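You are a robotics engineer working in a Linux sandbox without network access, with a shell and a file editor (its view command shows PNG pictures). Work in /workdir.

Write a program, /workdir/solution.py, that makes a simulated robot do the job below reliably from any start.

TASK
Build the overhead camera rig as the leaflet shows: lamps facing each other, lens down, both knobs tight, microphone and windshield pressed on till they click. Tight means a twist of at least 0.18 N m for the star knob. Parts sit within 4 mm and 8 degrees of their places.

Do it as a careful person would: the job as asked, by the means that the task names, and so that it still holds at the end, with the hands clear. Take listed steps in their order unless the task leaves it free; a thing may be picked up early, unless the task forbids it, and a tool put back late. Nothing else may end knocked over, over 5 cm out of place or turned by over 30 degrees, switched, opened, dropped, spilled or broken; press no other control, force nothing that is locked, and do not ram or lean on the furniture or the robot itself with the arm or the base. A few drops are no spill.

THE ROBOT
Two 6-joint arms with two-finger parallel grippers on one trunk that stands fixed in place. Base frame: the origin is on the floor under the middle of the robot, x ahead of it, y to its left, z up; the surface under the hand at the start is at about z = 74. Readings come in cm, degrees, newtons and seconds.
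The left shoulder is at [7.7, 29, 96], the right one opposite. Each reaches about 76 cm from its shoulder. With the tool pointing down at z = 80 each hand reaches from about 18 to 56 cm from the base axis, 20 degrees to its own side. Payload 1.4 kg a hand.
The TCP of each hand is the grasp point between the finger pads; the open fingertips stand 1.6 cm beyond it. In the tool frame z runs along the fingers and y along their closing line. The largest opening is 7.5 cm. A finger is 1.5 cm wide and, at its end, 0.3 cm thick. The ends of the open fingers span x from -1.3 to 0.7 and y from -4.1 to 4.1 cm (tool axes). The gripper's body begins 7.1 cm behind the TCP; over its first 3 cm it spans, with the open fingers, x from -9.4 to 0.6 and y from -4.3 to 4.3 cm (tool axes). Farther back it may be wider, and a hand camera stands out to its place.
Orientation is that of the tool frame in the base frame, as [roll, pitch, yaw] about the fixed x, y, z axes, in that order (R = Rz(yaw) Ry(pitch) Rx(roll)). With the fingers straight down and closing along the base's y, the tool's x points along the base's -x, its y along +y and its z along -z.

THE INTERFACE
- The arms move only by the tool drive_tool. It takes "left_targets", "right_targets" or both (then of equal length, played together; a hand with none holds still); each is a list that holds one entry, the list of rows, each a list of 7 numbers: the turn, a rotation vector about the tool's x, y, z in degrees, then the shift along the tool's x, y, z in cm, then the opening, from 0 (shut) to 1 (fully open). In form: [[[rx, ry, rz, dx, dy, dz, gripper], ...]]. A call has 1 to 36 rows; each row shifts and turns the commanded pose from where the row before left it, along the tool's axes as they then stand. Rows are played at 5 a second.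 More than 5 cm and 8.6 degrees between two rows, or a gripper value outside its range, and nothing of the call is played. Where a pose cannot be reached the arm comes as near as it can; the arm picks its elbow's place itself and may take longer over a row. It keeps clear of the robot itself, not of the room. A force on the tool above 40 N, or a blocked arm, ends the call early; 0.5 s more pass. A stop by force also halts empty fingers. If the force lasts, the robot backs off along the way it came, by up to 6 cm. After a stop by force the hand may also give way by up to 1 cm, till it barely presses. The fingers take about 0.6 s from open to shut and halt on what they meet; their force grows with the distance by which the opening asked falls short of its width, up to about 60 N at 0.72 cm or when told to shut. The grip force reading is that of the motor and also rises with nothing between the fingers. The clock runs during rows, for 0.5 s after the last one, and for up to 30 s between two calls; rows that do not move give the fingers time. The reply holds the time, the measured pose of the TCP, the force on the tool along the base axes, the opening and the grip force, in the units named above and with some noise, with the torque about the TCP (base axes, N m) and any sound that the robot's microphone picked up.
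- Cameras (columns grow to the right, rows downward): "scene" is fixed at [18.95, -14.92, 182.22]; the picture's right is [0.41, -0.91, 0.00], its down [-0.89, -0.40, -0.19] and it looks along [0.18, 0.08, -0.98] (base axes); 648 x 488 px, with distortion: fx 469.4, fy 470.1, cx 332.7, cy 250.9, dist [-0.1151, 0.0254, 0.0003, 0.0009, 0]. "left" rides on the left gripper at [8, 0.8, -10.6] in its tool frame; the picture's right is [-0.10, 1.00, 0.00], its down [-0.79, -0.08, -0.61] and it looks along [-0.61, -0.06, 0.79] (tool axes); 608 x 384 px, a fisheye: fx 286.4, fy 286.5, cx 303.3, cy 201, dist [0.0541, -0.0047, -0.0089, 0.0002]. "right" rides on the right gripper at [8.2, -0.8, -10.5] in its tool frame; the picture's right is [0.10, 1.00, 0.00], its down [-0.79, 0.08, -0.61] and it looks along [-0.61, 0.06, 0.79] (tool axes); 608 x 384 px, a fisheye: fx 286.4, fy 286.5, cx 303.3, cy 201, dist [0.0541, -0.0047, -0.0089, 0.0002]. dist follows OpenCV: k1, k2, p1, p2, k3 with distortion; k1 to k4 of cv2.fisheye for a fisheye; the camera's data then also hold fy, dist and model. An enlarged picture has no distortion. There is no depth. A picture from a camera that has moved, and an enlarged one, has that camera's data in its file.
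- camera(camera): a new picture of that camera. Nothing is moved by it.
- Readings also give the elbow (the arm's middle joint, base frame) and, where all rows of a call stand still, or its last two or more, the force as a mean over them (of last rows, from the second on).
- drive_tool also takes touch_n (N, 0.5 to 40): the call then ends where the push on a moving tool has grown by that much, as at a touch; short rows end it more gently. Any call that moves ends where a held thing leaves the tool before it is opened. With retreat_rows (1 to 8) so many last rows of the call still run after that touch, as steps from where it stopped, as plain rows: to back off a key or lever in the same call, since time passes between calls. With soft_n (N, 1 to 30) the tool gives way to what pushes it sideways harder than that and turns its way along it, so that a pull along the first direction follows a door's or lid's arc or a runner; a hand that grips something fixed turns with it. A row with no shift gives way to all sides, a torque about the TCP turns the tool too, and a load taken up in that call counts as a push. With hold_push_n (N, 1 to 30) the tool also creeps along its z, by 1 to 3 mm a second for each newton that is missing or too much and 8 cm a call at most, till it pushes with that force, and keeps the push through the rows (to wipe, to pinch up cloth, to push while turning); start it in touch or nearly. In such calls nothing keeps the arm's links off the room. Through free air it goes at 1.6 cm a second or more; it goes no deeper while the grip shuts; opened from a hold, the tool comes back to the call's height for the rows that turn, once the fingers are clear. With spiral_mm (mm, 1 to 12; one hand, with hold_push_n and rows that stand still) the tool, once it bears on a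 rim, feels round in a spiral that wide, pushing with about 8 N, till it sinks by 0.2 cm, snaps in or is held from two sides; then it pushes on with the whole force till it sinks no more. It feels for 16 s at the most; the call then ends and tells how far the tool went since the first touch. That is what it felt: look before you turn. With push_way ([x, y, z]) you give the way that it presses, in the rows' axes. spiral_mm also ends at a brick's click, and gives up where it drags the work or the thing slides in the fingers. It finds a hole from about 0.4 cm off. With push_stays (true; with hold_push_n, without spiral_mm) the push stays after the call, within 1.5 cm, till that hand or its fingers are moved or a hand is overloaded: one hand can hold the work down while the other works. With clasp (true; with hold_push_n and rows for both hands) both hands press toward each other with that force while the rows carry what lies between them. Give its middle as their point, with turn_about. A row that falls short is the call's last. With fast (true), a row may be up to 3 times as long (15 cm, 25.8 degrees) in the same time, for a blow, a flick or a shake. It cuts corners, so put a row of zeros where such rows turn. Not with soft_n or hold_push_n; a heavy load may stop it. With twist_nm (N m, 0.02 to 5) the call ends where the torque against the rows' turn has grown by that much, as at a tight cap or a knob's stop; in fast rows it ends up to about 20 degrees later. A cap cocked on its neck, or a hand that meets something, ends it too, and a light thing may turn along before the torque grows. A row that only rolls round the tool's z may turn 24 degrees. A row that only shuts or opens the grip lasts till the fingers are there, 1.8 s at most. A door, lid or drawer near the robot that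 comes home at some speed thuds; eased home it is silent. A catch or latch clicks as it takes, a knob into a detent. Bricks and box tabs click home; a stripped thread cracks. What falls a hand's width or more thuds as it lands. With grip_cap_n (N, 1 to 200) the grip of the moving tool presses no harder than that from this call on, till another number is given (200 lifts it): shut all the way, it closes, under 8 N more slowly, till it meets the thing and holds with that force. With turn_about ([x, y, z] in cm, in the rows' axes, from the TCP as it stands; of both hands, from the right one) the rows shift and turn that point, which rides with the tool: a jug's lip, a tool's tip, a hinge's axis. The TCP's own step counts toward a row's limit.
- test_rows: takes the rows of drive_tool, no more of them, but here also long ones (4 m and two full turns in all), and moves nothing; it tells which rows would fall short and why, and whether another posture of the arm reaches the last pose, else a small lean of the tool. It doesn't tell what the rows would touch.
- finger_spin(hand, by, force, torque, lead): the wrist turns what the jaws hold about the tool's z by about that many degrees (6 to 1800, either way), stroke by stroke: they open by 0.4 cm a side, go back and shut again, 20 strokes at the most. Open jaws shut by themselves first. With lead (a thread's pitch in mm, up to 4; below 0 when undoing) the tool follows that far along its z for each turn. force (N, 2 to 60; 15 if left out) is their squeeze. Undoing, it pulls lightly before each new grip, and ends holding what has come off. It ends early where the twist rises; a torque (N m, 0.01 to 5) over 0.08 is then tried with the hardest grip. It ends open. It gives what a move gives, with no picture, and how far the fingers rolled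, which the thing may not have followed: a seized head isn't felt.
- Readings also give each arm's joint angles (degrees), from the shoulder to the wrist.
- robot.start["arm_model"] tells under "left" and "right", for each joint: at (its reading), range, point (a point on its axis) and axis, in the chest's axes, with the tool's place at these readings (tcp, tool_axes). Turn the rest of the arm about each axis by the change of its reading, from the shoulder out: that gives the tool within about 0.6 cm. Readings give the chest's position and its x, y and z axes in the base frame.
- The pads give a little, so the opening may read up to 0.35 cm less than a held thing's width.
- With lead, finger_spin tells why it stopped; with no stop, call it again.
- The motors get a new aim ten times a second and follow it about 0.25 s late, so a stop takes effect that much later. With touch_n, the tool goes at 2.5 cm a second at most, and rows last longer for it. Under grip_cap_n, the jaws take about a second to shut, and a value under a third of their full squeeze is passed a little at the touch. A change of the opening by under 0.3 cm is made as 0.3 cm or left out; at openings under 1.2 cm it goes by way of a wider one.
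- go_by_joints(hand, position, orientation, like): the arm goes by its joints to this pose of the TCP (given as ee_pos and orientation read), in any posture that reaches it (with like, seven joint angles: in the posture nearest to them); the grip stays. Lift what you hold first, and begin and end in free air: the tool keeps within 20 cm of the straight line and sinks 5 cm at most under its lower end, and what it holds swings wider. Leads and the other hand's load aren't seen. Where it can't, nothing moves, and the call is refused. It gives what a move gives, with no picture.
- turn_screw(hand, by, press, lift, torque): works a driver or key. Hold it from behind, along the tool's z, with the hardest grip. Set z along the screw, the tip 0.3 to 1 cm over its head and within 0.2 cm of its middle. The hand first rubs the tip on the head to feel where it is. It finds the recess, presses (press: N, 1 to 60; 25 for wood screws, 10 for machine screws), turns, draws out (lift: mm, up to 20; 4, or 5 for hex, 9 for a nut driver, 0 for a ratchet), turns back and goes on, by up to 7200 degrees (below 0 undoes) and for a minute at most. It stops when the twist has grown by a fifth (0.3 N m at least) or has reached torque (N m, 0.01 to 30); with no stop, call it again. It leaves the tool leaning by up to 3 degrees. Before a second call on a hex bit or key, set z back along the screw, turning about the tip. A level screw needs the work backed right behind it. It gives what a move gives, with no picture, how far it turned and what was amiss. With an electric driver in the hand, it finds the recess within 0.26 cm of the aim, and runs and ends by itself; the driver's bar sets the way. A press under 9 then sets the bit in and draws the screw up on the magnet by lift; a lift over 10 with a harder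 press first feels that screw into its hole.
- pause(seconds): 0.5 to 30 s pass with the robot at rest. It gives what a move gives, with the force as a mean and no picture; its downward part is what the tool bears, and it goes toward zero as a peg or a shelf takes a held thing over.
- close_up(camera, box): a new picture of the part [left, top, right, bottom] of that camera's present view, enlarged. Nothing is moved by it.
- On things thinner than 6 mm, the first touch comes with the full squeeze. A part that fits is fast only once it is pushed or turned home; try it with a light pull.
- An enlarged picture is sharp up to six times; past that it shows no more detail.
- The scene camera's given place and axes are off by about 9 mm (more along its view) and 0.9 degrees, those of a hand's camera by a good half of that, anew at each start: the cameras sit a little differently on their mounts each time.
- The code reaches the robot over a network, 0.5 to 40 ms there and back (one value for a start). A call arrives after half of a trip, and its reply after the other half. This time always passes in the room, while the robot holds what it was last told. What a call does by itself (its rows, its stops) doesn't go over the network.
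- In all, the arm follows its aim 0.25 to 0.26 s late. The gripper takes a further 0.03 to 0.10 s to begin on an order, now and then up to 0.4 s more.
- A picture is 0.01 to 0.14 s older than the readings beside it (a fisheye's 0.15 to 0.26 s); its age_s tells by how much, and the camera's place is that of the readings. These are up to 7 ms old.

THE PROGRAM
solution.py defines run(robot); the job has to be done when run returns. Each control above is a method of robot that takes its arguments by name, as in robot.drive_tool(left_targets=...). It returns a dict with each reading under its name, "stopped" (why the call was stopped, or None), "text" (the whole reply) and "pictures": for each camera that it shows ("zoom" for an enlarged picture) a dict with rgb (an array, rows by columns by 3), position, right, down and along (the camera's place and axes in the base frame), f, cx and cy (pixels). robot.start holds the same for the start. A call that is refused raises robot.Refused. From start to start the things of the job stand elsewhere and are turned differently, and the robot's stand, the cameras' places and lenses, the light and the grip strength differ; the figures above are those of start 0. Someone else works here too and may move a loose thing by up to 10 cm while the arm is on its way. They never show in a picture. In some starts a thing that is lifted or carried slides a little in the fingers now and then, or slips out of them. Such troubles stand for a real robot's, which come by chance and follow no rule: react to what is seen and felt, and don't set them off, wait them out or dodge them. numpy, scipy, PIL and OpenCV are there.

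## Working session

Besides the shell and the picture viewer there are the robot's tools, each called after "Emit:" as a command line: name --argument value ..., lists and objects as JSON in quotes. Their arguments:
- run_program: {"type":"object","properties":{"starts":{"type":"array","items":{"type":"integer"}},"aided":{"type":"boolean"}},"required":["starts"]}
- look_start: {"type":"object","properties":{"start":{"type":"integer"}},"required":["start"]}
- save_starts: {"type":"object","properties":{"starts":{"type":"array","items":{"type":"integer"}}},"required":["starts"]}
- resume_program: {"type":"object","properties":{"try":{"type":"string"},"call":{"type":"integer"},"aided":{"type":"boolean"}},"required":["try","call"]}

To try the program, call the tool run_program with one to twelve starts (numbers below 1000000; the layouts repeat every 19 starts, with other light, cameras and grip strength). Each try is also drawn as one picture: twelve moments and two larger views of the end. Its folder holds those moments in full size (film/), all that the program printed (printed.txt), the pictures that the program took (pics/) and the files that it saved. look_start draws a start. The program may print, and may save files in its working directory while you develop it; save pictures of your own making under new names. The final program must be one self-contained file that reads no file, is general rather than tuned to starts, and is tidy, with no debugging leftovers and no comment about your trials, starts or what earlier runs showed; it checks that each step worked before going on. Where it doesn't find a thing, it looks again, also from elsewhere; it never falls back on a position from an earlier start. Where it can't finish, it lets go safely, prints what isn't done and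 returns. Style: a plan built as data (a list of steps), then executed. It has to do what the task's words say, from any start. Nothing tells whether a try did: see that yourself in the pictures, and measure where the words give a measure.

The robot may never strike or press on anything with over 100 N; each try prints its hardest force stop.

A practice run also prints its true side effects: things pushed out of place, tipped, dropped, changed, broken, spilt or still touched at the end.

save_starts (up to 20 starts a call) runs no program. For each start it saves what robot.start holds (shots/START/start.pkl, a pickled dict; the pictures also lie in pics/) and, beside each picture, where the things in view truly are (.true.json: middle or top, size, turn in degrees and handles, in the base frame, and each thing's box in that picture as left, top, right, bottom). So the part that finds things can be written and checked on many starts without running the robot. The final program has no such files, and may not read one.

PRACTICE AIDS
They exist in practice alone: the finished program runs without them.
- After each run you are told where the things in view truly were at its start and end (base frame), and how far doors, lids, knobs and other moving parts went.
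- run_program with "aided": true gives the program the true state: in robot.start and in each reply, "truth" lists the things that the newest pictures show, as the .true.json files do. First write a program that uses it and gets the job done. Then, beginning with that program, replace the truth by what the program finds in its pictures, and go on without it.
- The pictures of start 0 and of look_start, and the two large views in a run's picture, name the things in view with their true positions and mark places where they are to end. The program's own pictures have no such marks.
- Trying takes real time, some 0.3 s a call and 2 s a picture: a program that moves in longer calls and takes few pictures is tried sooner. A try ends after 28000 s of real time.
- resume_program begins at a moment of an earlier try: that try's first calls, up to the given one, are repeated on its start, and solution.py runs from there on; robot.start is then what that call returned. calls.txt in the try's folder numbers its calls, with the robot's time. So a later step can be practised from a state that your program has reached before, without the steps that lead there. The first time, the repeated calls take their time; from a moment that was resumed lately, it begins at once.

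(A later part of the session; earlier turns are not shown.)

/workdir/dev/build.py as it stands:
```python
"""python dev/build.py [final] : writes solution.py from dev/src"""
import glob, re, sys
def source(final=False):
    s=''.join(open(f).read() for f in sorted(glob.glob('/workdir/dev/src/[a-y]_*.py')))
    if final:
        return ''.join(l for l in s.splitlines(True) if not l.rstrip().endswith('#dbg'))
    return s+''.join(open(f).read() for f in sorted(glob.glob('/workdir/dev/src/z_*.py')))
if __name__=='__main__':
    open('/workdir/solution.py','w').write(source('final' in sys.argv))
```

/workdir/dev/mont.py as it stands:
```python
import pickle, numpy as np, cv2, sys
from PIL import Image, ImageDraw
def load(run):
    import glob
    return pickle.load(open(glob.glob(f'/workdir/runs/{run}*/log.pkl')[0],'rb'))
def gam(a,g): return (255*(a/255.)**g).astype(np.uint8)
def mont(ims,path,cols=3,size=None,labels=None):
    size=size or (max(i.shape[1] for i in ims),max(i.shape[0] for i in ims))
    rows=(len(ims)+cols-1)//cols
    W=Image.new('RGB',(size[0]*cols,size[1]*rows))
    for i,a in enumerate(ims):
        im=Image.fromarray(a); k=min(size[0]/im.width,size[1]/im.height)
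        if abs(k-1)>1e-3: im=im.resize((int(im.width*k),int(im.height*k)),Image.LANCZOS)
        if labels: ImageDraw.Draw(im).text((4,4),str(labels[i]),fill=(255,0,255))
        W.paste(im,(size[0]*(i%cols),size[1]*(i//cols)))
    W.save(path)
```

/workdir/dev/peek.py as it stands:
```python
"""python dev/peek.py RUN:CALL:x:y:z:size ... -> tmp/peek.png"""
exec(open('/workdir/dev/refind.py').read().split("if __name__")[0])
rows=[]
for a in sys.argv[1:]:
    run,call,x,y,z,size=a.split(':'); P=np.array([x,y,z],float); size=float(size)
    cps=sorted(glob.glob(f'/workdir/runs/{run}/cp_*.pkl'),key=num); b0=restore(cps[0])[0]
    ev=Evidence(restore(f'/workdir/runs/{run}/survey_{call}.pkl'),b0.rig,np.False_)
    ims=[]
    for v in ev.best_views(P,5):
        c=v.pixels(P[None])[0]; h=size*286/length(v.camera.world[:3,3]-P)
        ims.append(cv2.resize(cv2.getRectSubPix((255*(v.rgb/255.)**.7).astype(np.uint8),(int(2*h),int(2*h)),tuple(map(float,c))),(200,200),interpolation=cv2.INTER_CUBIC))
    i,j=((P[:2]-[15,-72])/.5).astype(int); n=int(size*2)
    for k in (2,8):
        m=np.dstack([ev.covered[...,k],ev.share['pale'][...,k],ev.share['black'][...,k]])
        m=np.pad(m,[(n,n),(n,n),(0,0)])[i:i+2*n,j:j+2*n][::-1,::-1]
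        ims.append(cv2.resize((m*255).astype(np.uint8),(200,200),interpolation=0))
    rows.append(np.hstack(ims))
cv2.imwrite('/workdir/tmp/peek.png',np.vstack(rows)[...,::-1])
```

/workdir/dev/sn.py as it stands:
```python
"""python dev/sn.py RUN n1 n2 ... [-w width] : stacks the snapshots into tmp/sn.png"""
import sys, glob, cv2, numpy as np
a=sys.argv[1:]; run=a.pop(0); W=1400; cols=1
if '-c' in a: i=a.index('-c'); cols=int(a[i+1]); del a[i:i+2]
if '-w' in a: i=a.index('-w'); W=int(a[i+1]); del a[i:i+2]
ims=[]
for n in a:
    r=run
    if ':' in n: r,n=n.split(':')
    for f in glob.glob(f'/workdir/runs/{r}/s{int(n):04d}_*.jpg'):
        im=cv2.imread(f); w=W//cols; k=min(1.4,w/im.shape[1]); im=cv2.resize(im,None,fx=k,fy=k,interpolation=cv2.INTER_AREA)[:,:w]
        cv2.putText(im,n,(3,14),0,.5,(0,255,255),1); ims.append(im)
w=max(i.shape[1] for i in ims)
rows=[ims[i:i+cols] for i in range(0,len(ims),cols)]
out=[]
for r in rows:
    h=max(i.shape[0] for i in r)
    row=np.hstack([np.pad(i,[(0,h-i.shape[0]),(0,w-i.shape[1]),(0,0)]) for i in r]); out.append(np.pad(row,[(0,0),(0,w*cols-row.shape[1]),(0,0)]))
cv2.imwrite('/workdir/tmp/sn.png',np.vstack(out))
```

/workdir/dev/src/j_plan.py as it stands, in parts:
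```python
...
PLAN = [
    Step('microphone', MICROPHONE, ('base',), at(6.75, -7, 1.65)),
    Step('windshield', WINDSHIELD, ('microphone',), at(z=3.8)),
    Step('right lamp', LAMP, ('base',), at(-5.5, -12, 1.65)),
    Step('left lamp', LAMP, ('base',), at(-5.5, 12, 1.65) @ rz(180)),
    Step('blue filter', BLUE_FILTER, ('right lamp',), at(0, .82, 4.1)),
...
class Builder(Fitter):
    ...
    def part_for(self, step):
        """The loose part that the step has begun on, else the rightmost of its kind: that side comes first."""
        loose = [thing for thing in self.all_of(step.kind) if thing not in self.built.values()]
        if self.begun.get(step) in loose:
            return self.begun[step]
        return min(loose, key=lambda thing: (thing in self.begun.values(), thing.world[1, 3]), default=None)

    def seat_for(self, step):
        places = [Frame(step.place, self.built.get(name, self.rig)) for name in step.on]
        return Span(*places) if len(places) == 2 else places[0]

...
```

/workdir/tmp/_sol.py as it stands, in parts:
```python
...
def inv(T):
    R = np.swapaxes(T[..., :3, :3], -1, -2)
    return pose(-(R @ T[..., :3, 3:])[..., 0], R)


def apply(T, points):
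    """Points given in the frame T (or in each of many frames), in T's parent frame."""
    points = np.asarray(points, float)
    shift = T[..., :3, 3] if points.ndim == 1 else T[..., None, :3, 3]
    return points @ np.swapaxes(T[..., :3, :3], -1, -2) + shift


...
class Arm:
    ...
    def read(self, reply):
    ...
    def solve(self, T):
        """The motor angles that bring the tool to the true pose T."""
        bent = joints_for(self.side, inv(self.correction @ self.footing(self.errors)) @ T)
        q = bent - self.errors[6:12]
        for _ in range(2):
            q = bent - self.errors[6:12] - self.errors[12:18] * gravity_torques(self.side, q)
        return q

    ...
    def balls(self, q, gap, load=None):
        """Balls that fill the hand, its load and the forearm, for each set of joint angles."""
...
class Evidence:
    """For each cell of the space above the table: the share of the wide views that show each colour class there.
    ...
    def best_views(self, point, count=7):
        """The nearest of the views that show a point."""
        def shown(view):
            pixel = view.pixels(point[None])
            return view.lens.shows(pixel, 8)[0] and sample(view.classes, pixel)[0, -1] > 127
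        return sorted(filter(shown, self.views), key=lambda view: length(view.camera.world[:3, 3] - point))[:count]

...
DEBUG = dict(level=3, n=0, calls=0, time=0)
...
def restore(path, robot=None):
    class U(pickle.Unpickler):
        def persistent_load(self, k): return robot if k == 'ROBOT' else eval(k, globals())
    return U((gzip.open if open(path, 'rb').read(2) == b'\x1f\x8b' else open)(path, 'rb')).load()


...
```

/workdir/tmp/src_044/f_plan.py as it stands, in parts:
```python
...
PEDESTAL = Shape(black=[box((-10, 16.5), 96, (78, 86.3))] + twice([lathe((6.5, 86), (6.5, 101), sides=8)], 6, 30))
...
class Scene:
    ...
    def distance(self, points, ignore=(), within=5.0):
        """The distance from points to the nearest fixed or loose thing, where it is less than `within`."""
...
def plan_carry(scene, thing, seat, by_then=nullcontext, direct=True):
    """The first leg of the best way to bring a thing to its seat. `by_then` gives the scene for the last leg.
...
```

```bash
cd /workdir && python dev/sn.py 049_start320 767 771 821 881 893 && python -c "
import cv2; im=cv2.imread('tmp/sn.png'); cv2.imwrite('tmp/sn.png',cv2.resize(im,None,fx=.75,fy=.75,interpolation=cv2.INTER_AREA))"; sed -n '/^class Edges/,/^def spread/p' dev/src/d_lens.py; grep -E "^\[(89[3-9]|90[0-9])" runs/049_start320/log.txt | grep -v lash | cut -c1-150
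```

```text
class Edges:
    """Points on the visible edges of one thing in one view."""
    view: object
    thing: Frame
    points: np.ndarray      # in the thing's frame
    pixels: np.ndarray
    normals: np.ndarray
    contrast: np.ndarray    # the expected step in colour along each normal; zero where unknown
    scale: float            # pixels per cm

    def match(self, reach):
        """Finds each point's edge in the picture within `reach` cm, favouring a shift that all agree on."""
        R = int(np.clip(reach * self.scale, 3, 70))
        steps, along = np.arange(-R, R + 1), self.normals[:, ::-1] * [1, -1]
        lines = self.pixels[:, None] + np.arange(-R - 1, R + 2)[:, None] * self.normals[:, None]
        profile = sum(sample(self.view.features, lines + a * along[:, None]) for a in (-2, 0, 2)) / 3
        slope = (profile[:, 2:] - profile[:, :-2]) / (profile[..., :1].mean(1, keepdims=True) + 20)
        expected = length(self.contrast)[:, None]
        response = np.where(expected > 0, (slope * unit(self.contrast)[:, None]).sum(2), length(slope))
        strength = np.clip((response - .02) / (.06 + .1 * expected), 0, 1) * np.where(expected > 0, 1, .6)
        rows, centre, width = np.arange(len(lines)), 0, R
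        if R > 6:
            width = max(R // 3, 3)
            shifts = grid(*[np.linspace(-.75 * R, .75 * R, 19)] * 2).reshape(-1, 2)
            offsets = np.clip(np.round(shifts @ self.normals.T), -R, R).astype(int)
            blurred = ndimage.uniform_filter1d(ndimage.maximum_filter1d(strength, width), width)
            votes = blurred[rows, offsets + R].mean(1) * (1 - .15 * (length(shifts) / R) ** 2)
            centre = offsets[votes.argmax(), :, None]
        peak = response == ndimage.maximum_filter1d(response, 3)
        peak[:, [0, -1]] = False
        merit = peak * (strength + .3 * response) * np.exp(-((steps - centre) / width) ** 2)
        j = merit.argmax(1).clip(1, 2 * R - 1)
        before, top, after = response[rows, j - 1], response[rows, j], response[rows, j + 1]
        offset = steps[j] + np.clip(.5 * (before - after) / np.minimum(before - 2 * top + after, -1e-6), -.5, .5)
        self.found = self.pixels + offset[:, None] * self.normals
        self.weight = strength[rows, j] * peak[rows, j]
        self.noise, self.width = .45 + .012 * self.scale, width

    def misses(self):
        return ((self.found - self.view.pixels(apply(self.thing.world, self.points))) * self.normals).sum(1)

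    def hits(self):
        return np.minimum(3 * self.weight, 1) * (np.abs(self.misses()) < 2.2 * self.noise)

    def weakest(self):
        """The share of hits among the edges of the direction that is borne out least."""
        N, slight = self.normals, 6 * np.eye(2)
        return linalg.eigvalsh(N.T * self.hits() @ N + slight, N.T @ N + slight)[0]

    def jacobian(self, frames):
        points = apply(self.thing.world, self.points)
        moved = self.view.pixels(points + 1e-3 * np.eye(3)[:, None]) - self.view.pixels(points)
        gradient = (moved * self.normals).sum(2).T * 1e3
        J = np.zeros((len(points), len(frames), 6))
        for i, frame in enumerate(frames):
            sign = self.thing.rides_on(frame) - self.view.camera.rides_on(frame)
            if sign:
                T = frame.world
                local = gradient @ T[:3, :3]
                J[:, i] = sign * np.c_[local, np.radians(np.cross(apply(inv(T), points), local))]
        return J.reshape(len(points), -1)


class View:
    """One picture, with the frame of the camera that took it and the balls that fill the other arm."""

    def __init__(self, picture, arm, screen):
        self.screen = screen
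        self.lens, self.rgb = Lens(picture), picture['rgb']
        self.features = cv2.GaussianBlur(np.float32(self.rgb), (0, 0), .8) @ MIX.T
        self.arm, self.q, self.camera, self.hand = arm, arm.q, arm.camera, [arm.fingers, arm.palm]

    def freeze(self):
        """Leaves the view where it was taken, so that it stays true when the arm moves on."""
        camera = Frame(self.camera.world)
        self.hand = [Frame(inv(camera.T) @ part.world, camera, part.shape) for part in self.hand]
        self.camera = camera
        return self

    def pixels(self, points):
        return self.lens.project(apply(inv(self.camera.world), points))

    def edges(self, thing, others, spacing=5):
        shape, T, eye = thing.shape, thing.world, self.camera.world[:3, 3]
        scale = self.lens.focal[0] / length(apply(T, shape.middle) - eye)
        facing = ((apply(inv(T), eye) - shape.corners[shape.edges[:, 0]])[:, None] * shape.normals).sum(2) > 0
        ends = apply(T, shape.corners)[shape.edges[(facing[:, 0] != facing[:, 1]) | (shape.crease & facing.all(1))]]
        spans = length(unit(ends[:, 0] - eye) - unit(ends[:, 1] - eye)) * self.lens.focal[0]
        counts = (spans / max(spacing, scale / 6) + np.arange(len(ends)) * .618 % 1).astype(int)
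        edge = np.repeat(np.arange(len(ends)), counts)
        share = (np.arange(len(edge)) - (np.cumsum(counts) - counts)[edge] + .5) / counts[edge]
        tangents = (ends[:, 1] - ends[:, 0])[edge]
        points = ends[edge, 0] + tangents * share[:, None]
        inside = self.lens.shows(self.pixels(points), 4) & ~screened(eye, points, self.screen)
        points, tangents = points[inside], unit(tangents[inside])
        across = unit(np.cross(points - eye, tangents))
        frames = list(dict.fromkeys([thing, *others, *self.hand]))
        (d1, n1, m1, _), (d2, n2, m2, _) = [cast(frames, eye, unit(points + a * across - eye)) for a in (.004, -.004)]
        seen = (np.maximum(d1, d2) > length(points - eye) - .05) & (
            (m1 != m2) | ((n1 * n2).sum(1) < .85) | (np.abs(np.minimum(d1, 1e3) - np.minimum(d2, 1e3)) > .25))
        if seen.sum() < 4:
            return None
        points, tangents, across, a, b = points[seen], tangents[seen], across[seen], TINTS[m1[seen]], TINTS[m2[seen]]
        pixels = self.pixels(points)
        normals = unit(self.pixels(points + .01 * tangents) - pixels)[:, ::-1] * [1, -1]
        scales = ((self.pixels(points + .01 * across) - pixels) * normals).sum(1) / .01
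        normals *= np.sign(scales)[:, None]
        contrast = np.nan_to_num((a - b) / ((a + b)[:, :1] / 2 + 20))
        contrast[length(contrast) < .3] = 0
        return Edges(self, thing, apply(inv(T), points), pixels, normals, contrast, np.median(np.abs(scales)))


def spread(frame, shift, turning, axes=np.eye(4)):
[893 1186s]       trials [0.3  0.28 0.28 0.31 0.31 0.28 0.34 0.29 0.31 0.33 0.27 0.18 0.31 0.22]
[893 1186s]    measure star knob [0.37 0.7  0.9  0.85] 0.35 moved [ -0.02  -0.52   0.47 -29.46  -3.07  -2.57] left [ 0.   -0.08 -0.11 -0.03  0.11 -0.0
[893 1186s] MISHAP the star knob is not seen in the hand
[893 1186s]    checkpoint
[894 1199s]    >> heard: thud | stopped in row 1 (right hand): the held thing left the tool; the commanded pose is now the measured one
[897 1200s]       trials [0.95 0.86 0.93]
[897 1200s]    measure post [0.86 0.89] 0.86 moved [ 0.07 -0.11 -0.15 -0.29  0.53  0.98] left [ 0.17  0.04 -0.04  0.19  0.11  0.04]
[897 1200s]    seated [-0.08 -0.04  0.06 -0.54  0.33  0.43]
[901 1200s]       trials [0.2  0.16 0.18]
[901 1200s]    measure star knob [0.22 0.62 0.91 0.82] 0.18 moved [ 0.08 -0.2   0.04 -3.66  2.04  0.23] left [-0.04 -0.07  0.1  -0.26 -0.12 -0.13] rig
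[901 1200s]    lookout left 595 1.09 1.0 28.97
[903 1204s]    locate left 0.88 [ 0.09 -0.04 -0.24  0.16 -0.18  0.08]
[906 1204s]       trials [0.17 0.16 0.15]
[906 1204s]    measure star knob [0.23 0.83 0.91 0.8 ] 0.16 moved [ 0.05  0.42 -0.14 -4.37  5.09  1.89] left [ 0.02 -0.    0.2  -0.2  -0.12  0.07] rig
[906 1204s]    lookout right 453 1.68 1.0 12.73
```

View /workdir/tmp/sn.png

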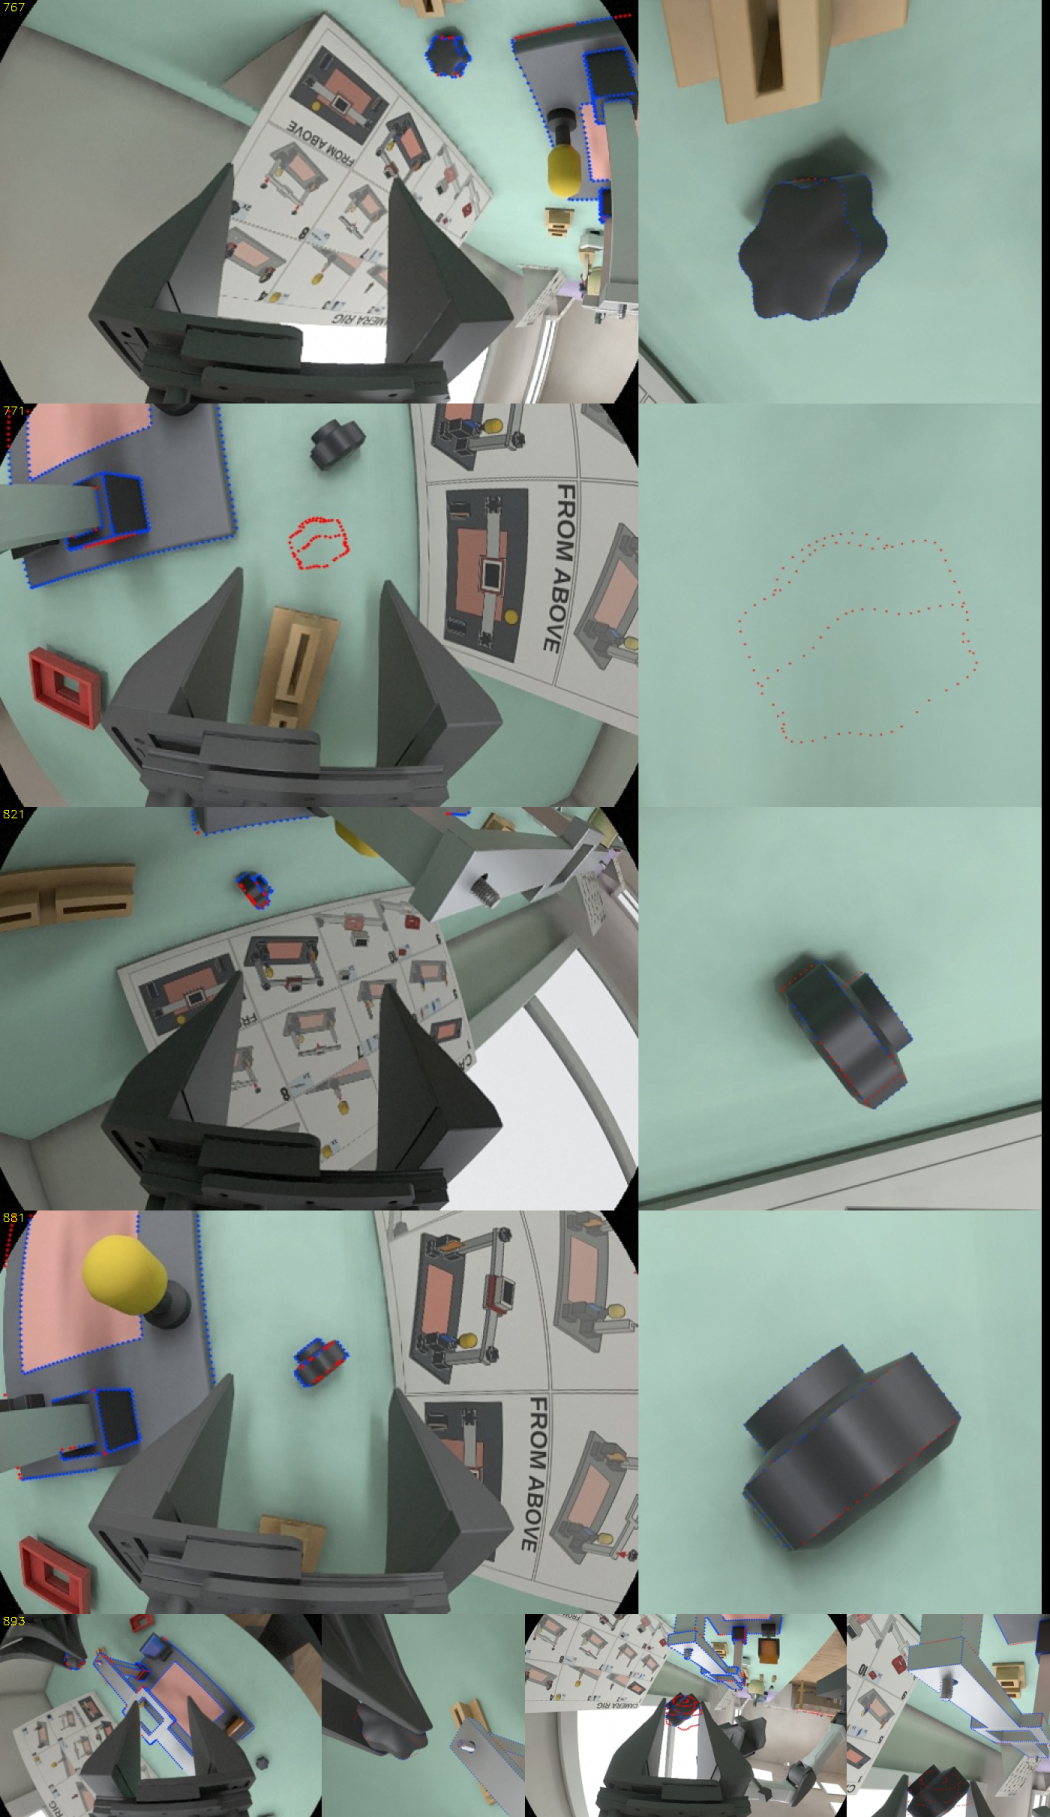

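```bash
cd /workdir && export OMP_NUM_THREADS=1 && python dev/peek.py 049_start320:951:57.1:-63.7:74.7:8 049_start320:1010:57.1:-63.7:74.7:8; cat > tmp/k2.py <<'E'
exec(open('/workdir/dev/lib.py').read())
b=restore('/workdir/runs/049_start320/cp_956.pkl')[0]
print(b.rig.T[:3,3])
for c in (951,1010):
  ev=Evidence(restore(f'/workdir/runs/049_start320/survey_{c}.pkl'),b.rig,b.foreign)
  i=int((58-15)/.5); j=int((-62.2+72)/.5)
  print(ev.top[i,j-10:j+11,0].astype(int), b.foreign[i,j-10:j+11].astype(int))
  print(ev.share['black'][i,j-10:j+11,1]); print(ev.share['table'][i,j-10:j+11,0]); print(len(ev.best_views(np.array([58,-62.2,75]))))
E
python tmp/k2.py
```

```text
[46.89 -4.84 74.  ]
[0 0 0 0 0 0 0 0 0 0 0 0 0 0 0 1 1 1 1 1 1] [1 1 1 1 1 1 1 1 1 1 1 1 1 1 0 0 0 0 0 0 0]
[0.   0.   0.   0.   0.   0.06 0.17 0.42 0.91 0.93 0.93 0.93 0.93 0.92 0.58 0.32 0.12 0.07 0.01 0.   0.  ]
[0.   0.   0.   0.   0.   0.   0.   0.   0.   0.   0.   0.04 0.16 0.8  0.92 0.93 0.93 0.93 0.93 0.93 0.93]
7
[0 0 0 0 0 0 0 0 0 0 0 0 0 0 0 1 1 1 1 1 1] [1 1 1 1 1 1 1 1 1 1 1 1 1 1 0 0 0 0 0 0 0]
[0.   0.   0.   0.   0.01 0.13 0.28 0.7  0.94 0.94 0.94 0.94 0.94 0.81 0.73 0.45 0.13 0.05 0.01 0.   0.  ]
[0.   0.   0.   0.   0.   0.   0.   0.   0.   0.   0.   0.   0.16 0.49 0.93 0.94 0.95 0.95 0.96 0.96 0.96]
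7
```

View /workdir/tmp/peek.png

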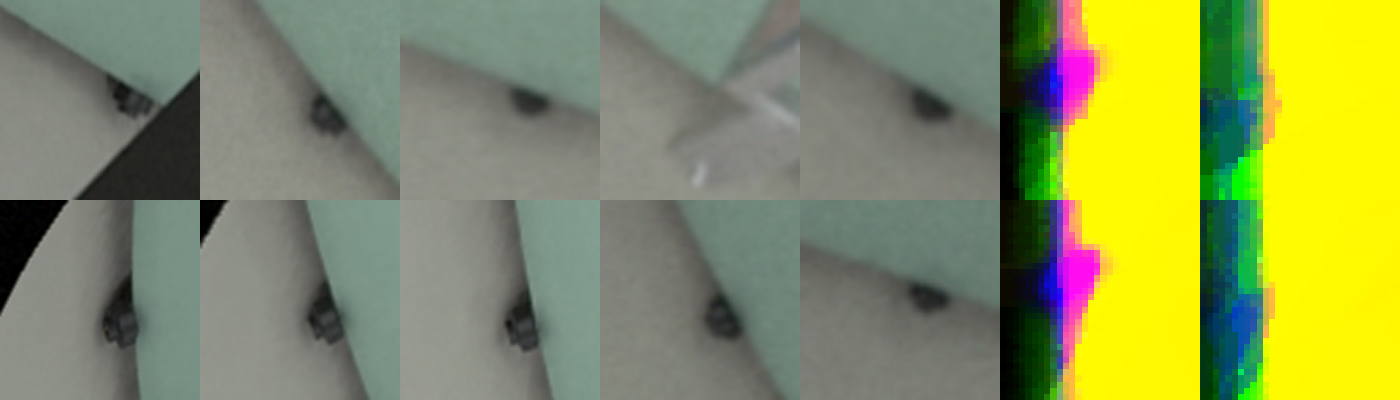

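```bash
cd /workdir && for r in 030 031 032 033 034 035 036 037 038 039 040; do n=$(ls -d runs/${r}_* 2>/dev/null| wc -l); echo "run $r: $n"; for d in runs/${r}_*; do [ -f $d/printed.txt ] && { t=$(grep -v "^\[\|rig is built" $d/printed.txt | sed -E 's/the arm was stopped: stopped in row [0-9]+ \([a-z]+ hand\): //; s/; the commanded.*//' | cut -c1-60 | head -4 | tr '\n' '|'); [ -n "$t" ] && echo "   ${d#runs/*_start} $(grep -c 'Not done' $d/printed.txt) $t"; }; done; done 2>&1 | cut -c1-230
```

```text
run 030: 12
   116 0 right post: the post cannot be put there as it is held|right post: the post cannot be put there as it is held|
   122 0 microphone: the microphone does not go home|
   123 0 orange filter: the seat of the orange filter is not where it|
   124 1 windshield: the arm does not get there|windshield: the arm does not get there|windshield: the arm does not get there|windshield: the arm does not get there|
   127 1 left knob: the hand has met something|left knob: the star knob is no longer where it was|left knob: the star knob is no longer where it was|left knob: the star knob is no longer where it was|
   132 0 microphone: the held thing left the tool|cross bar: the fingers missed the cross bar|cross bar: the fingers missed the cross bar|cross bar: the fingers missed the cross bar|
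   133 1 left knob: the knob has come off|left knob: the star knob is no longer where it was|left knob: the star knob is no longer where it was|left knob: the star knob is no longer where it was|
   138 0 microphone: the microphone is no longer where it was|microphone: the fingers missed the microphone|microphone: the fingers missed the microphone|microphone: the microphone is no longer where it was|
run 031: 12
   143 0 orange filter: the orange filter is no longer where it was|
   151 1 cross bar: the hand has met something|cross bar: the hand has met something|cross bar: the fingers missed the cross bar|cross bar: the fingers missed the cross bar|
   152 0 microphone: the microphone is no longer where it was|cross bar: the fingers missed the cross bar|
   153 0 microphone: the fingers missed the microphone|microphone: the fingers missed the microphone|
   156 0 left knob: the star knob is no longer where it was|
   157 0 microphone: the fingers missed the microphone|
   158 0 windshield: the windshield is no longer where it was|left post: the post does not go home|
   163 1 blue filter: the blue filter does not sit right|orange filter: the orange filter does not sit right|orange filter: the orange filter is no longer where it was|orange filter: the orange filter is not found|
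run 032: 0
run 033: 0
run 034: 0
run 035: 0
run 036: 12
   170 0 microphone: the held thing left the tool|cross bar: the cross bar is no longer where it was|
   171 0 cross bar: the fingers missed the cross bar|cross bar: the fingers missed the cross bar|cross bar: the cross bar does not sit right|cross bar: the cross bar does not go home|
   172 0 cross bar: the cross bar is no longer where it was|
   173 0 cradle: the fingers missed the cradle|cradle: the cradle is no longer where it was|
   176 0 left knob: the star knob is no longer where it was|
   180 1 orange filter: the hand has met something|orange filter: the orange filter cannot be put there as it i|orange filter: the orange filter cannot be put there as it i|orange filter: the orange filter cannot be put there as i
   183 0 orange filter: the orange filter is no longer where it was|cross bar: the cross bar is no longer where it was|
   184 0 right knob: there is no free way for the arm|
   188 0 right knob: the star knob is no longer where it was|
run 037: 1
   180 1 orange filter: the orange filter cannot be put there as it i|orange filter: the orange filter cannot be put there as it i|orange filter: the orange filter cannot be put there as it i|orange filter: the orange filter canno
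run 038: 12
   198 0 windshield: the seat of the windshield is not where it was|windshield: the seat of the windshield is not where it was|
   203 0 left knob: the star knob is no longer where it was|
   204 0 cross bar: the cross bar is no longer where it was|
run 039: 12
   1000 0 cross bar: the cross bar is no longer where it was|
   1002 0 cross bar: the held thing left the tool|
   1007 0 cross bar: the fingers missed the cross bar|
run 040: 7
   1012 0 left knob: the star knob is no longer where it was|
   1014 1 left post: the arm was blocked|left post: the held thing left the tool|left post: the post does not go home|left post: the post does not go home|
   1016 1 windshield: the windshield is no longer where it was|windshield: the windshield is no longer where it was|windshield: the windshield is no longer where it was|windshield: the windshield is no longer where it was|
   1017 1 microphone: the held thing left the tool|microphone: the microphone is not found|microphone: the microphone is not found|microphone: the microphone is not found|
```

```bash
cd /workdir && for r in 044_start303 036_start170 030_start132 042_start303 031_start151; do echo == $r; awk '{n=substr($1,2)+0} n>=58&&n<=135' runs/$r/log.txt | grep -E " leg |shut |MISHAP|>>|best pose|measure micro|DROP" | cut -c1-150 | head -11; done; sed -n 66,71p runs/044_start303/calls.txt; grep -h "cross bar" -A8 runs/036_start171/log.txt | grep -E "leg |shut |MISHAP" | cut -c1-130 | head; grep -E "shut .* for (5.5|2.55)" runs/03[68]*/log.txt runs/04*/log.txt | awk '$5<$7-.5||$5>$7+.4' | cut -c1-100
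```

```text
== 044_start303
[61 76s]    measure microphone [0.79 0.83] 0.79 moved [ 0.01  0.13 -0.13 -0.41  0.03 -0.05] right [-0.02  0.06  0.16 -0.13 -0.22 -0.01]
[61 76s]    leg right 10.52 width 2.8 lean 8.0 105.0 hold [0.64 0.   0.5 ] via [ 38.   -50.98  75.5 ]
[65 82s]    measure microphone [0.78 0.77] 0.77 moved [-0.01 -0.15  0.01 -0.16  0.   -0.02] right [-0.07 -0.08  0.16  0.24 -0.06 -0.03]
[68 87s]    shut 2.69 for 2.8
[69 88s]    best pose 1.28
[70 90s]    >> stopped in row 5 (right hand): the held thing left the tool; the commanded pose is now the measured one
[70 90s] MISHAP the arm was stopped: stopped in row 5 (right hand): the held thing left the tool; the commanded pose is now the measured one
[114 149s]    measure microphone [0.8  0.79] 0.8 moved [-0.    0.13 -0.04 -1.08  0.13 -0.13] right [ 0.04  0.03  0.05 -0.07 -0.25  0.07]
[114 149s]    leg right 11.7 width 2.8 lean 12.95 110.0 hold [-0.61  0.    0.46] via [ 40.   -40.98  75.5 ]
[118 152s]    measure microphone [0.82 0.88] 0.82 moved [-0.03 -0.03  0.08 -0.23  0.03 -0.03] right [-0.05  0.01  0.1  -0.28 -0.03 -0.15]
[122 158s]    shut 2.7 for 2.8
== 036_start170
[61 75s]    measure microphone [0.76 0.83] 0.76 moved [ 0.01  0.1  -0.13 -0.02  0.07 -0.  ] right [-0.01  0.05  0.11 -0.07 -0.2  -0.  ]
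[61 75s]    leg right 9.46 width 1.4 lean 2.96 100.0 hold [-1.13  0.    4.93] via [ 36.51 -50.58  75.5 ]
[65 80s]    measure microphone [0.87 0.58] 0.87 moved [ 0.03 -0.01 -0.28  1.01  0.3   0.12] right [ 0.04  0.01  0.01 -0.23 -0.58  0.05]
[70 87s]    shut 1.24 for 1.4
[71 89s]    best pose 1.02
[72 92s]    >> stopped in row 9 (right hand): the held thing left the tool; the commanded pose is now the measured one
[72 92s] MISHAP the arm was stopped: stopped in row 9 (right hand): the held thing left the tool; the commanded pose is now the measured one
[115 145s]    measure microphone [0.72 0.55] 0.72 moved [ 0.05  0.25 -0.38 -0.15  0.01 -0.02] right [ 0.01  0.02 -0.01  0.02  0.02  0.04]
[115 145s]    leg right 8.56 width 1.4 lean 30.26 65.0 hold [-1.22  0.    5.42] via None
[119 152s]    measure microphone [0.76 0.79] 0.76 moved [-0.04 -0.17  0.27  0.22 -0.    0.02] right [-0.05  0.03  0.12 -0.18 -0.03 -0.16]
[121 156s]    shut 1.27 for 1.4
== 030_start132
[61 71s]    measure microphone [0.75 0.83] 0.75 moved [ 0.01  0.09 -0.13 -0.24 -0.06 -0.02] right [-0.02  0.03  0.11 -0.14 -0.11 -0.02]
[61 71s]    leg right 9.15 width 1.4 lean 3.02 100.0 hold [-1.13  0.    4.83] via [ 36.51 -50.58  75.5 ]
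[65 75s]    measure microphone [0.53 0.61] 0.53 moved [ 0.02  0.93 -0.12 -0.79 -0.05 -0.1 ] right [-0.02 -0.05 -0.07  0.16  0.22 -0.05]
[67 75s]    measure microphone [0.87 0.51] 0.87 moved [ 0.01 -0.48  0.06  0.35  0.44  0.04] right [ 0.18 -0.59 -0.76  0.19 -1.16  0.05]
[70 82s]    shut 1.3 for 1.4
[71 84s]    best pose 1.0
[72 87s]    >> stopped in row 14 (right hand): the held thing left the tool; the commanded pose is now the measured one
[72 87s] MISHAP the arm was stopped: stopped in row 14 (right hand): the held thing left the tool; the commanded pose is now the measured one
[115 139s]    measure microphone [0.82 0.76] 0.82 moved [ 0.01 -0.24 -0.18  0.19 -0.06  0.02] right [-0.06 -0.08  0.4   0.01 -0.56 -0.23]
[115 139s]    leg right 9.45 width 1.4 lean 3.01 100.0 hold [-1.13  0.    4.83] via [ 41.49 -35.42  75.5 ]
[119 142s]    measure microphone [0.87 0.82] 0.87 moved [-0.04  0.35  0.29  0.24  0.18  0.03] right [-0.08  0.06  0.15 -0.03 -0.28 -0.08]
== 042_start303
[61 75s]    measure microphone [0.8  0.84] 0.77 moved [ 0.01  0.12 -0.19 -0.05  0.04 -0.  ] right [-0.02  0.07  0.17 -0.13 -0.27  0.  ]
[61 75s]    leg right 10.8 width 1.4 lean 2.95 100.0 hold [-1.13  0.    4.93] via [ 41.49 -35.42  75.5 ]
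[65 80s]    measure microphone [0.89 0.8 ] 0.89 moved [-0.01 -0.03  0.01 -0.02  0.16 -0.  ] right [ 0.02  0.02  0.07 -0.24 -0.21  0.03]
[67 83s]    shut 1.26 for 1.4
[68 85s]    best pose 1.33
[69 87s] DROP microphone [ 40.32 -37.86  80.83]
[71 89s] MISHAP the arm was stopped: DROPPED
[115 145s]    measure microphone [0.78 0.7 ] 0.78 moved [-0.   -0.05 -0.04  0.15 -0.07  0.02] right [-0.04  0.11  0.16 -0.13 -0.24  0.14]
[115 145s]    leg right 5.2 width 1.4 lean 31.89 65.0 hold [-1.22  0.    5.42] via None
[119 152s]    measure microphone [0.8 0. ] 0.79 moved [ 0.01 -0.01 -0.08  0.01  0.04  0.  ] right [-0.11  0.01  0.11  0.03 -0.23  0.01]
[122 156s]    shut 1.28 for 1.4
== 031_start151
[61 67s]    measure microphone [0.8  0.87] 0.8 moved [ 0.01  0.12 -0.12  0.2   0.05  0.02] right [-0.    0.04  0.1  -0.06 -0.22 -0.  ]
[61 67s]    leg right 9.23 width 1.4 lean 2.97 100.0 hold [-1.13  0.    4.83] via [ 36.51 -50.58  75.5 ]
[65 72s]    measure microphone [0.87 0.79] 0.87 moved [-0.01 -0.04  0.04  0.03  0.    0.  ] right [-0.01  0.08  0.17 -0.31 -0.07 -0.03]
[70 79s]    shut 1.3 for 1.4
[71 81s]    best pose 1.0
[74 85s]    measure microphone [0.86 0.  ] 0.86 moved [-0.08 -0.02  0.02  0.02 -0.39 -0.68] right [0. 0. 0. 0. 0. 0.]
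[82 96s]    measure microphone [0.81 0.  ] 0.81 moved [-0.03 -0.8   0.25 -4.1  -0.03 -0.5 ] right [ 0.08  0.09  0.13 -0.01  0.07 -0.05]
[82 96s]    leg right 4.7 width 1.4 lean 31.97 65.0 hold [-1.22  0.    5.17] via None
[86 101s]    measure microphone [0.77 0.  ] 0.77 moved [ 0.    0.03 -0.06  0.6   0.    0.07] right [-0.19 -0.03  0.17 -0.05 -0.34 -0.03]
[88 104s]    shut 1.29 for 1.4
[89 106s]    best pose 2.26
66 84.2 s drive_tool
67 85.4 s drive_tool
68 86.7 s drive_tool
69 88.5 s drive_tool
70 90.0 s drive_tool
71 91.2 s drive_tool
[524 547s]    leg right 9.73 width 5.5 lean 7.63 10.0 hold [2.07 0.   1.86] via None
[532 558s]    shut 0.0 for 5.5
[534 561s] MISHAP the fingers missed the cross bar
[537 564s]    leg right 9.68 width 5.5 lean 7.55 10.0 hold [2.07 0.   1.86] via None
[545 576s]    shut 0.0 for 5.5
[547 578s] MISHAP the fingers missed the cross bar
[595 639s]    leg right 10.57 width 2.55 lean 4.18 5.0 hold [5.53 0.   1.81] via None
[604 651s]    shut 2.55 for 2.55
[725 751s] MISHAP the cross bar does not sit right
[728 755s]    leg right 2.8 width 5.5 lean 19.06 15.0 hold [-0.1   0.    1.85] via None
runs/036_start171/log.txt:[532 558s]    shut 0.0 for 5.5
runs/036_start171/log.txt:[545 576s]    shut 0.0 for 5.5
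runs/036_start171/log.txt:[604 651s]    shut 2.55 for 2.55
runs/036_start171/log.txt:[735 764s]    shut 5.54 for 5.5
runs/036_start171/log.txt:[814 852s]    shut 5.52 for 5.5
runs/036_start172/log.txt:[534 576s]    shut 5.54 for 5.5
runs/036_start173/log.txt:[556 575s]    shut 5.56 for 5.5
runs/036_start175/log.txt:[480 524s]    shut 5.54 for 5.5
runs/036_start176/log.txt:[512 536s]    shut 5.56 for 5.5
runs/036_start182/log.txt:[508 532s]    shut 5.53 for 5.5
runs/036_start183/log.txt:[564 606s]    shut 2.53 for 2.55
runs/036_start184/log.txt:[485 514s]    shut 5.56 for 5.5
runs/036_start187/log.txt:[499 547s]    shut 5.56 for 5.5
runs/036_start188/log.txt:[615 656s]    shut 5.57 for 5.5
runs/038_start180/log.txt:[499 516s]    shut 5.53 for 5.5
runs/038_start190/log.txt:[503 508s]    shut 5.56 for 5.5
runs/038_start192/log.txt:[554 592s]    shut 5.55 for 5.5
runs/038_start193/log.txt:[545 574s]    shut 5.52 for 5.5
runs/038_start196/log.txt:[504 541s]    shut 5.54 for 5.5
runs/038_start197/log.txt:[500 561s]    shut 5.57 for 5.5
runs/038_start198/log.txt:[671 747s]    shut 5.54 for 5.5
runs/038_start199/log.txt:[499 499s]    shut 5.53 for 5.5
runs/038_start200/log.txt:[512 551s]    shut 5.54 for 5.5
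runs/038_start203/log.txt:[534 571s]    shut 5.58 for 5.5
runs/038_start204/log.txt:[593 626s]    shut 5.55 for 5.5
runs/038_start205/log.txt:[491 535s]    shut 5.5 for 5.5
runs/041_start1017/log.txt:[559 623s]    shut 5.56 for 5.5
runs/042_start1016/log.txt:[749 885s]    shut 5.5 for 5.5
runs/042_start1016/log.txt:[805 957s]    shut 5.5 for 5.5
runs/042_start306/log.txt:[792 884s]    shut 5.55 for 5.5
runs/042_start307/log.txt:[588 694s]    shut 5.52 for 5.5
runs/042_start308/log.txt:[697 753s]    shut 5.54 for 5.5
runs/042_start308/log.txt:[759 830s]    shut 2.52 for 2.55
runs/042_start309/log.txt:[839 981s]    shut 5.55 for 5.5
runs/042_start310/log.txt:[607 686s]    shut 5.55 for 5.5
runs/042_start310/log.txt:[660 751s]    shut 5.55 for 5.5
runs/043_start311/log.txt:[675 780s]    shut 5.54 for 5.5
runs/043_start312/log.txt:[636 743s]    shut 5.55 for 5.5
runs/043_start312/log.txt:[691 808s]    shut 5.55 for 5.5
runs/043_start314/log.txt:[627 747s]    shut 5.56 for 5.5
runs/043_start315/log.txt:[694 821s]    shut 5.51 for 5.5
runs/043_start317/log.txt:[942 1338s]    shut 5.54 for 5.5
runs/044_start302/log.txt:[854 1041s]    shut 5.56 for 5.5
runs/044_start305/log.txt:[636 711s]    shut 5.56 for 5.5
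runs/044_start305/log.txt:[698 788s]    shut 5.52 for 5.5
runs/044_start314/log.txt:[612 697s]    shut 5.56 for 5.5
runs/044_start314/log.txt:[685 800s]    shut 5.58 for 5.5
runs/044_start318/log.txt:[680 780s]    shut 5.54 for 5.5
runs/044_start319/log.txt:[712 822s]    shut 5.54 for 5.5
runs/044_start319/log.txt:[774 893s]    shut 5.5 for 5.5
runs/044_start320/log.txt:[721 896s]    shut 5.55 for 5.5
runs/044_start321/log.txt:[723 826s]    shut 5.56 for 5.5
runs/044_start321/log.txt:[810 928s]    shut 5.58 for 5.5
runs/047_start320/log.txt:[676 842s]    shut 5.55 for 5.5
runs/048_start301/log.txt:[852 1041s]    shut 5.56 for 5.5
runs/049_start320/log.txt:[721 898s]    shut 5.55 for 5.5
```

```bash
cd /workdir && awk '{n=substr($1,2)+0} n>=524&&n<=546' runs/036_start171/log.txt | grep -v "lash\|trials\|checkp" | cut -c1-170; grep -B12 "shut 5.56 for 5.5" runs/038_start190/log.txt | grep -v "lash\|trials" | cut -c1-170;  grep -h "cross bar \[" runs/038_start190/log.txt | head -3; python dev/sn.py 036_start171 528 541;  python -c "
import cv2; im=cv2.imread('tmp/sn.png'); cv2.imwrite('tmp/sn.png',cv2.resize(im,None,fx=.75,fy=.75,interpolation=cv2.INTER_AREA))"
```

```text
[524 547s]    measure cross bar [0.75 0.89] 0.75 moved [ 0.04 -0.03 -0.   -0.03  0.02  0.1 ] right [-0.26 -0.14 -0.07 -0.26  0.12  0.1 ]
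[524 547s]    leg right 9.73 width 5.5 lean 7.63 10.0 hold [2.07 0.   1.86] via None
[527 552s]    locate right 0.83 [ 0.07 -0.08  0.11  0.03  0.01 -0.15]
[528 552s]    measure cross bar [0.94 0.87] 0.91 moved [ 0.02  0.03  0.01 -0.04  0.08 -0.19] right [-0.01 -0.02  0.08 -0.16  0.02 -0.05]
[529 554s]       settle [-1.49 -2.22 -5.33] 0.88 [ 0.8 -3.   8.7]
[530 555s]       settle [-1.78 -2.19 -4.47] 0.79 [-0.3 -4.4 10.5]
[531 556s]       blocked [-8.47 -8.32 -9.88] [-0.2 -1.1  0.5]
[532 558s]    shut 0.0 for 5.5
[534 561s] MISHAP the fingers missed the cross bar
[534 561s]    lookout right 495 1.16 1.0 25.63
[536 564s]    locate right 0.7 [ 0.21  0.22  0.22  0.03 -1.    0.11]
[537 564s]    measure cross bar [0.75 0.91] 0.71 moved [-0.04 -0.01 -0.   -0.03 -0.01  0.23] right [-0.35 -0.1  -0.06 -0.11  0.44 -0.02]
[537 564s]    leg right 9.68 width 5.5 lean 7.55 10.0 hold [2.07 0.   1.86] via None
[540 569s]    locate right 0.83 [ 0.09 -0.08  0.07  0.   -0.17 -0.35]
[541 569s]    measure cross bar [0.92 0.88] 0.91 moved [ 0.05  0.01  0.01 -0.03  0.06 -0.22] right [-0.03  0.01  0.08 -0.16  0.16  0.09]
[542 572s]       settle [-0.86 -0.49 -5.47] 0.49 [ 0.8 -2.3  7.2]
[543 573s]       settle [-0.84 -0.62 -4.69] 0.6 [ 0.5 -4.7 12.1]
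[544 574s]       blocked [-2.44 -1.75 -7.37] [-0.5  0.7 -1.4]
[545 576s]    shut 0.0 for 5.5
[492 490s]    measure post [0.89 0.92] 0.85 moved [-0.01 -0.01 -0.08  0.02  0.32 -0.26] left [-0.07  0.14  0.03 -0.    0.08 -0.06] right [ 0.04 -0.06 -0.04 -0.11 -0.12 -0
[492 490s]    seated [-0.01 -0.01 -0.06  0.11  0.46 -0.12]
[492 490s] == cross bar
[492 490s]    checkpoint
[493 495s]    lookout right 504 1.1 1.0 27.66
[495 498s]    locate right 0.74 [ 0.1   0.05  0.07 -0.36 -0.52  0.28]
[496 498s]    measure cross bar [0.88 0.91] 0.79 moved [ 0.14 -0.03  0.   -0.04 -0.05 -0.32] right [-0.17 -0.05 -0.    0.26  0.15 -0.12]
[496 498s]    leg right 9.93 width 5.5 lean 7.74 10.0 hold [2.07 0.   1.86] via None
[499 503s]    locate right 0.89 [-0.05 -0.07  0.06  0.16 -0.1   0.16]
[500 503s]    measure cross bar [0.96 0.86] 0.91 moved [-0.04  0.01  0.01  0.    0.09  0.02] right [-0.02  0.01  0.1  -0.17  0.   -0.04]
[501 505s]       settle [ 3.08 -0.28  0.8 ] 0.53 [ 0.6 -0.3  0.5]
[502 506s]       settle [ 1.04  0.01 -0.01] 0.43 [-0.2  0.2 -1.6]
[503 508s]    shut 5.56 for 5.5
[59 42s]    cross bar [21.9 -6.3] score 0.76 support 0.84
[59 42s] cross bar [21.93 -6.31] 0.64
[496 498s]    measure cross bar [0.88 0.91] 0.79 moved [ 0.14 -0.03  0.   -0.04 -0.05 -0.32] right [-0.17 -0.05 -0.    0.26  0.15 -0.12]
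```

View /workdir/tmp/sn.png

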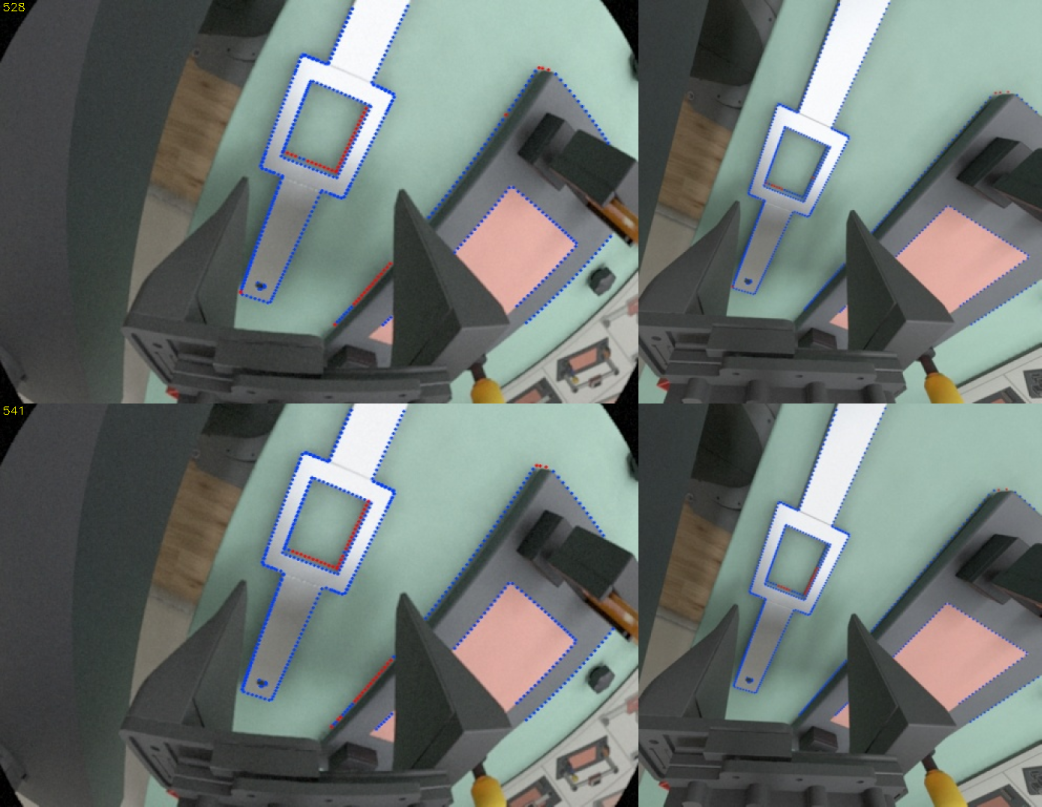

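```bash
cd /workdir && export OMP_NUM_THREADS=1 && sed -n '/def clearance/,/^def backed/p' dev/src/f_plan.py; cat > tmp/k3.py <<'E'
exec(open('/workdir/dev/lib.py').read())
DEBUG['level']=0
import glob
cps=sorted(glob.glob('/workdir/runs/036_start171/cp_*.pkl'),key=lambda p:int(p.split('_')[-1][:-4])); print([c.split('_')[-1] for c in cps])
b=restore('/workdir/runs/036_start171/cp_534.pkl')[0]
for t in b.scene.things: t.shape=t.kind.shape
b.scene.shunned=[]
step=PLAN[8]; th=b.part_for(step); print(th.T, b.rig.T[:3,3])
leg=plan_carry(b.scene,th,b.seat_for(step).world); print(leg.cost,leg.width,leg.hold[:3,3]); print(leg.pick)
arm=leg.arm; q=arm.solve(leg.pick); print(q)
B=arm.balls(q,leg.gap); 
for name,T,s in [(t.kind.name,t.world,t.shape) for t in b.scene.things if t is not th]+[('ped',np.eye(4),PEDESTAL)]:
    d=s.distance(apply(inv(T),B[:,:3]))-B[:,3]
    if d.min()<3: print(name,d.min(),B[d.argmin()],apply(inv(leg.pick),B[d.argmin(),:3]))
E
python tmp/k3.py
```

```text
    def clearance(self, arm, q, gap, ignore=(), load=None, other_arm=True):
        """The least distance between the arm and anything else, for each set of joint angles (3 cm at most)."""
        balls = arm.balls(q, gap, load)
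        points, radii = balls[..., :3].reshape(-1, 3), balls[..., 3].ravel()
        nearest = np.minimum(self.distance(points, [*ignore, arm.tool], radii + 3), points[:, 2] - TABLE) - radii
        nearest = nearest.reshape(balls.shape[:-1]).min(-1)
        if load is not None:
            nearest = np.minimum(nearest, arm.room_for(load, q))
        return np.minimum(nearest, np.minimum(apart(balls, self.other(arm).bulk()) - 2.5, 3) if other_arm else 3)

    def rate(self, arm, T, gap, ways, ignore):
        """The cost of working at each tool pose in T; infinite where it can't be done.

        `ways` lead from T to further poses that have to be free as well, and it costs more to work under something.
        The other arm will make room."""
        lean = angle_between(T[:, :3, 2], -UP)
        slant = np.abs(90 - angle_between(T[:, :3, 1], UP))
        cost = np.where((lean < 100) & (slant < 16), lean / 60 + slant / 6, np.inf)
        gap = np.minimum(np.broadcast_to(gap, cost.shape), FULL_GAP)
        room, clear = np.full(len(T), 90.0), np.full(len(T), 3.0)
        stations = [T] + [way(T) for way in ways]

        def room_at(poses):
            live, distance = np.flatnonzero(np.isfinite(cost)), np.zeros(len(T))
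            for some in np.array_split(live, len(live) // 1500 + 1) if len(live) else ():
                distance[some] = self.clearance(arm, arm.solve(poses[some]), gap[some], ignore, other_arm=False)
            return distance

        for poses in stations:
            live = np.isfinite(cost)
            room[live] = np.minimum(room[live], arm.slack(arm.solve(poses[live])))
            cost[room < 2] = np.inf
        for poses in stations:
            clear = np.minimum(clear, room_at(poses))
            cost[clear < .08] = np.inf
        for height in 6, 9:
            cost += 2.5 * (room_at(raised(height)(T)) < 0)
        live = np.isfinite(cost)
        cost[live] += 1.5 / reach_left(arm.solve(T[live]))
        for failed in self.shunned:
            cost += 6 * (length(delta(failed, T) / [15, 15, 15, 25, 25, 25]) < 1)
        return cost + 8 / np.maximum(room, 1) + .3 / np.maximum(clear, .01)


def backed(distance):
['59.pkl', '96.pkl', '127.pkl', '165.pkl', '195.pkl', '214.pkl', '251.pkl', '268.pkl', '307.pkl', '324.pkl', '359.pkl', '378.pkl', '409.pkl', '430.pkl', '460.pkl', '478.pkl', '520.pkl', '534.pkl', '547.pkl', '612.pkl', '725.pkl', '741.pkl', '752.pkl', '822.pkl', '856.pkl', '874.pkl', '988.pkl', '1006.pkl', '1145.pkl', '1163.pkl', '1189.pkl', '1232.pkl']
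[[-0.09 -1.   -0.   21.87]
 [ 1.   -0.09  0.   -6.31]
 [-0.   -0.    1.   74.02]
 [ 0.    0.    0.    1.  ]] [ 39.74 -11.8   74.  ]
9.94412955195253 5.5 [2.07 0.   1.86]
[[-0.36  0.93 -0.07 22.8 ]
 [ 0.92  0.37  0.11 -8.19]
 [ 0.13 -0.03 -0.99 76.2 ]
 [ 0.    0.    0.    1.  ]]
[ 40.58  21.88 137.72  16.68  84.77 108.33]
ped 0.38669695284087946 [ 18.44 -11.35  82.02   1.55] [-0.6  -5.37 -5.8 ]
```

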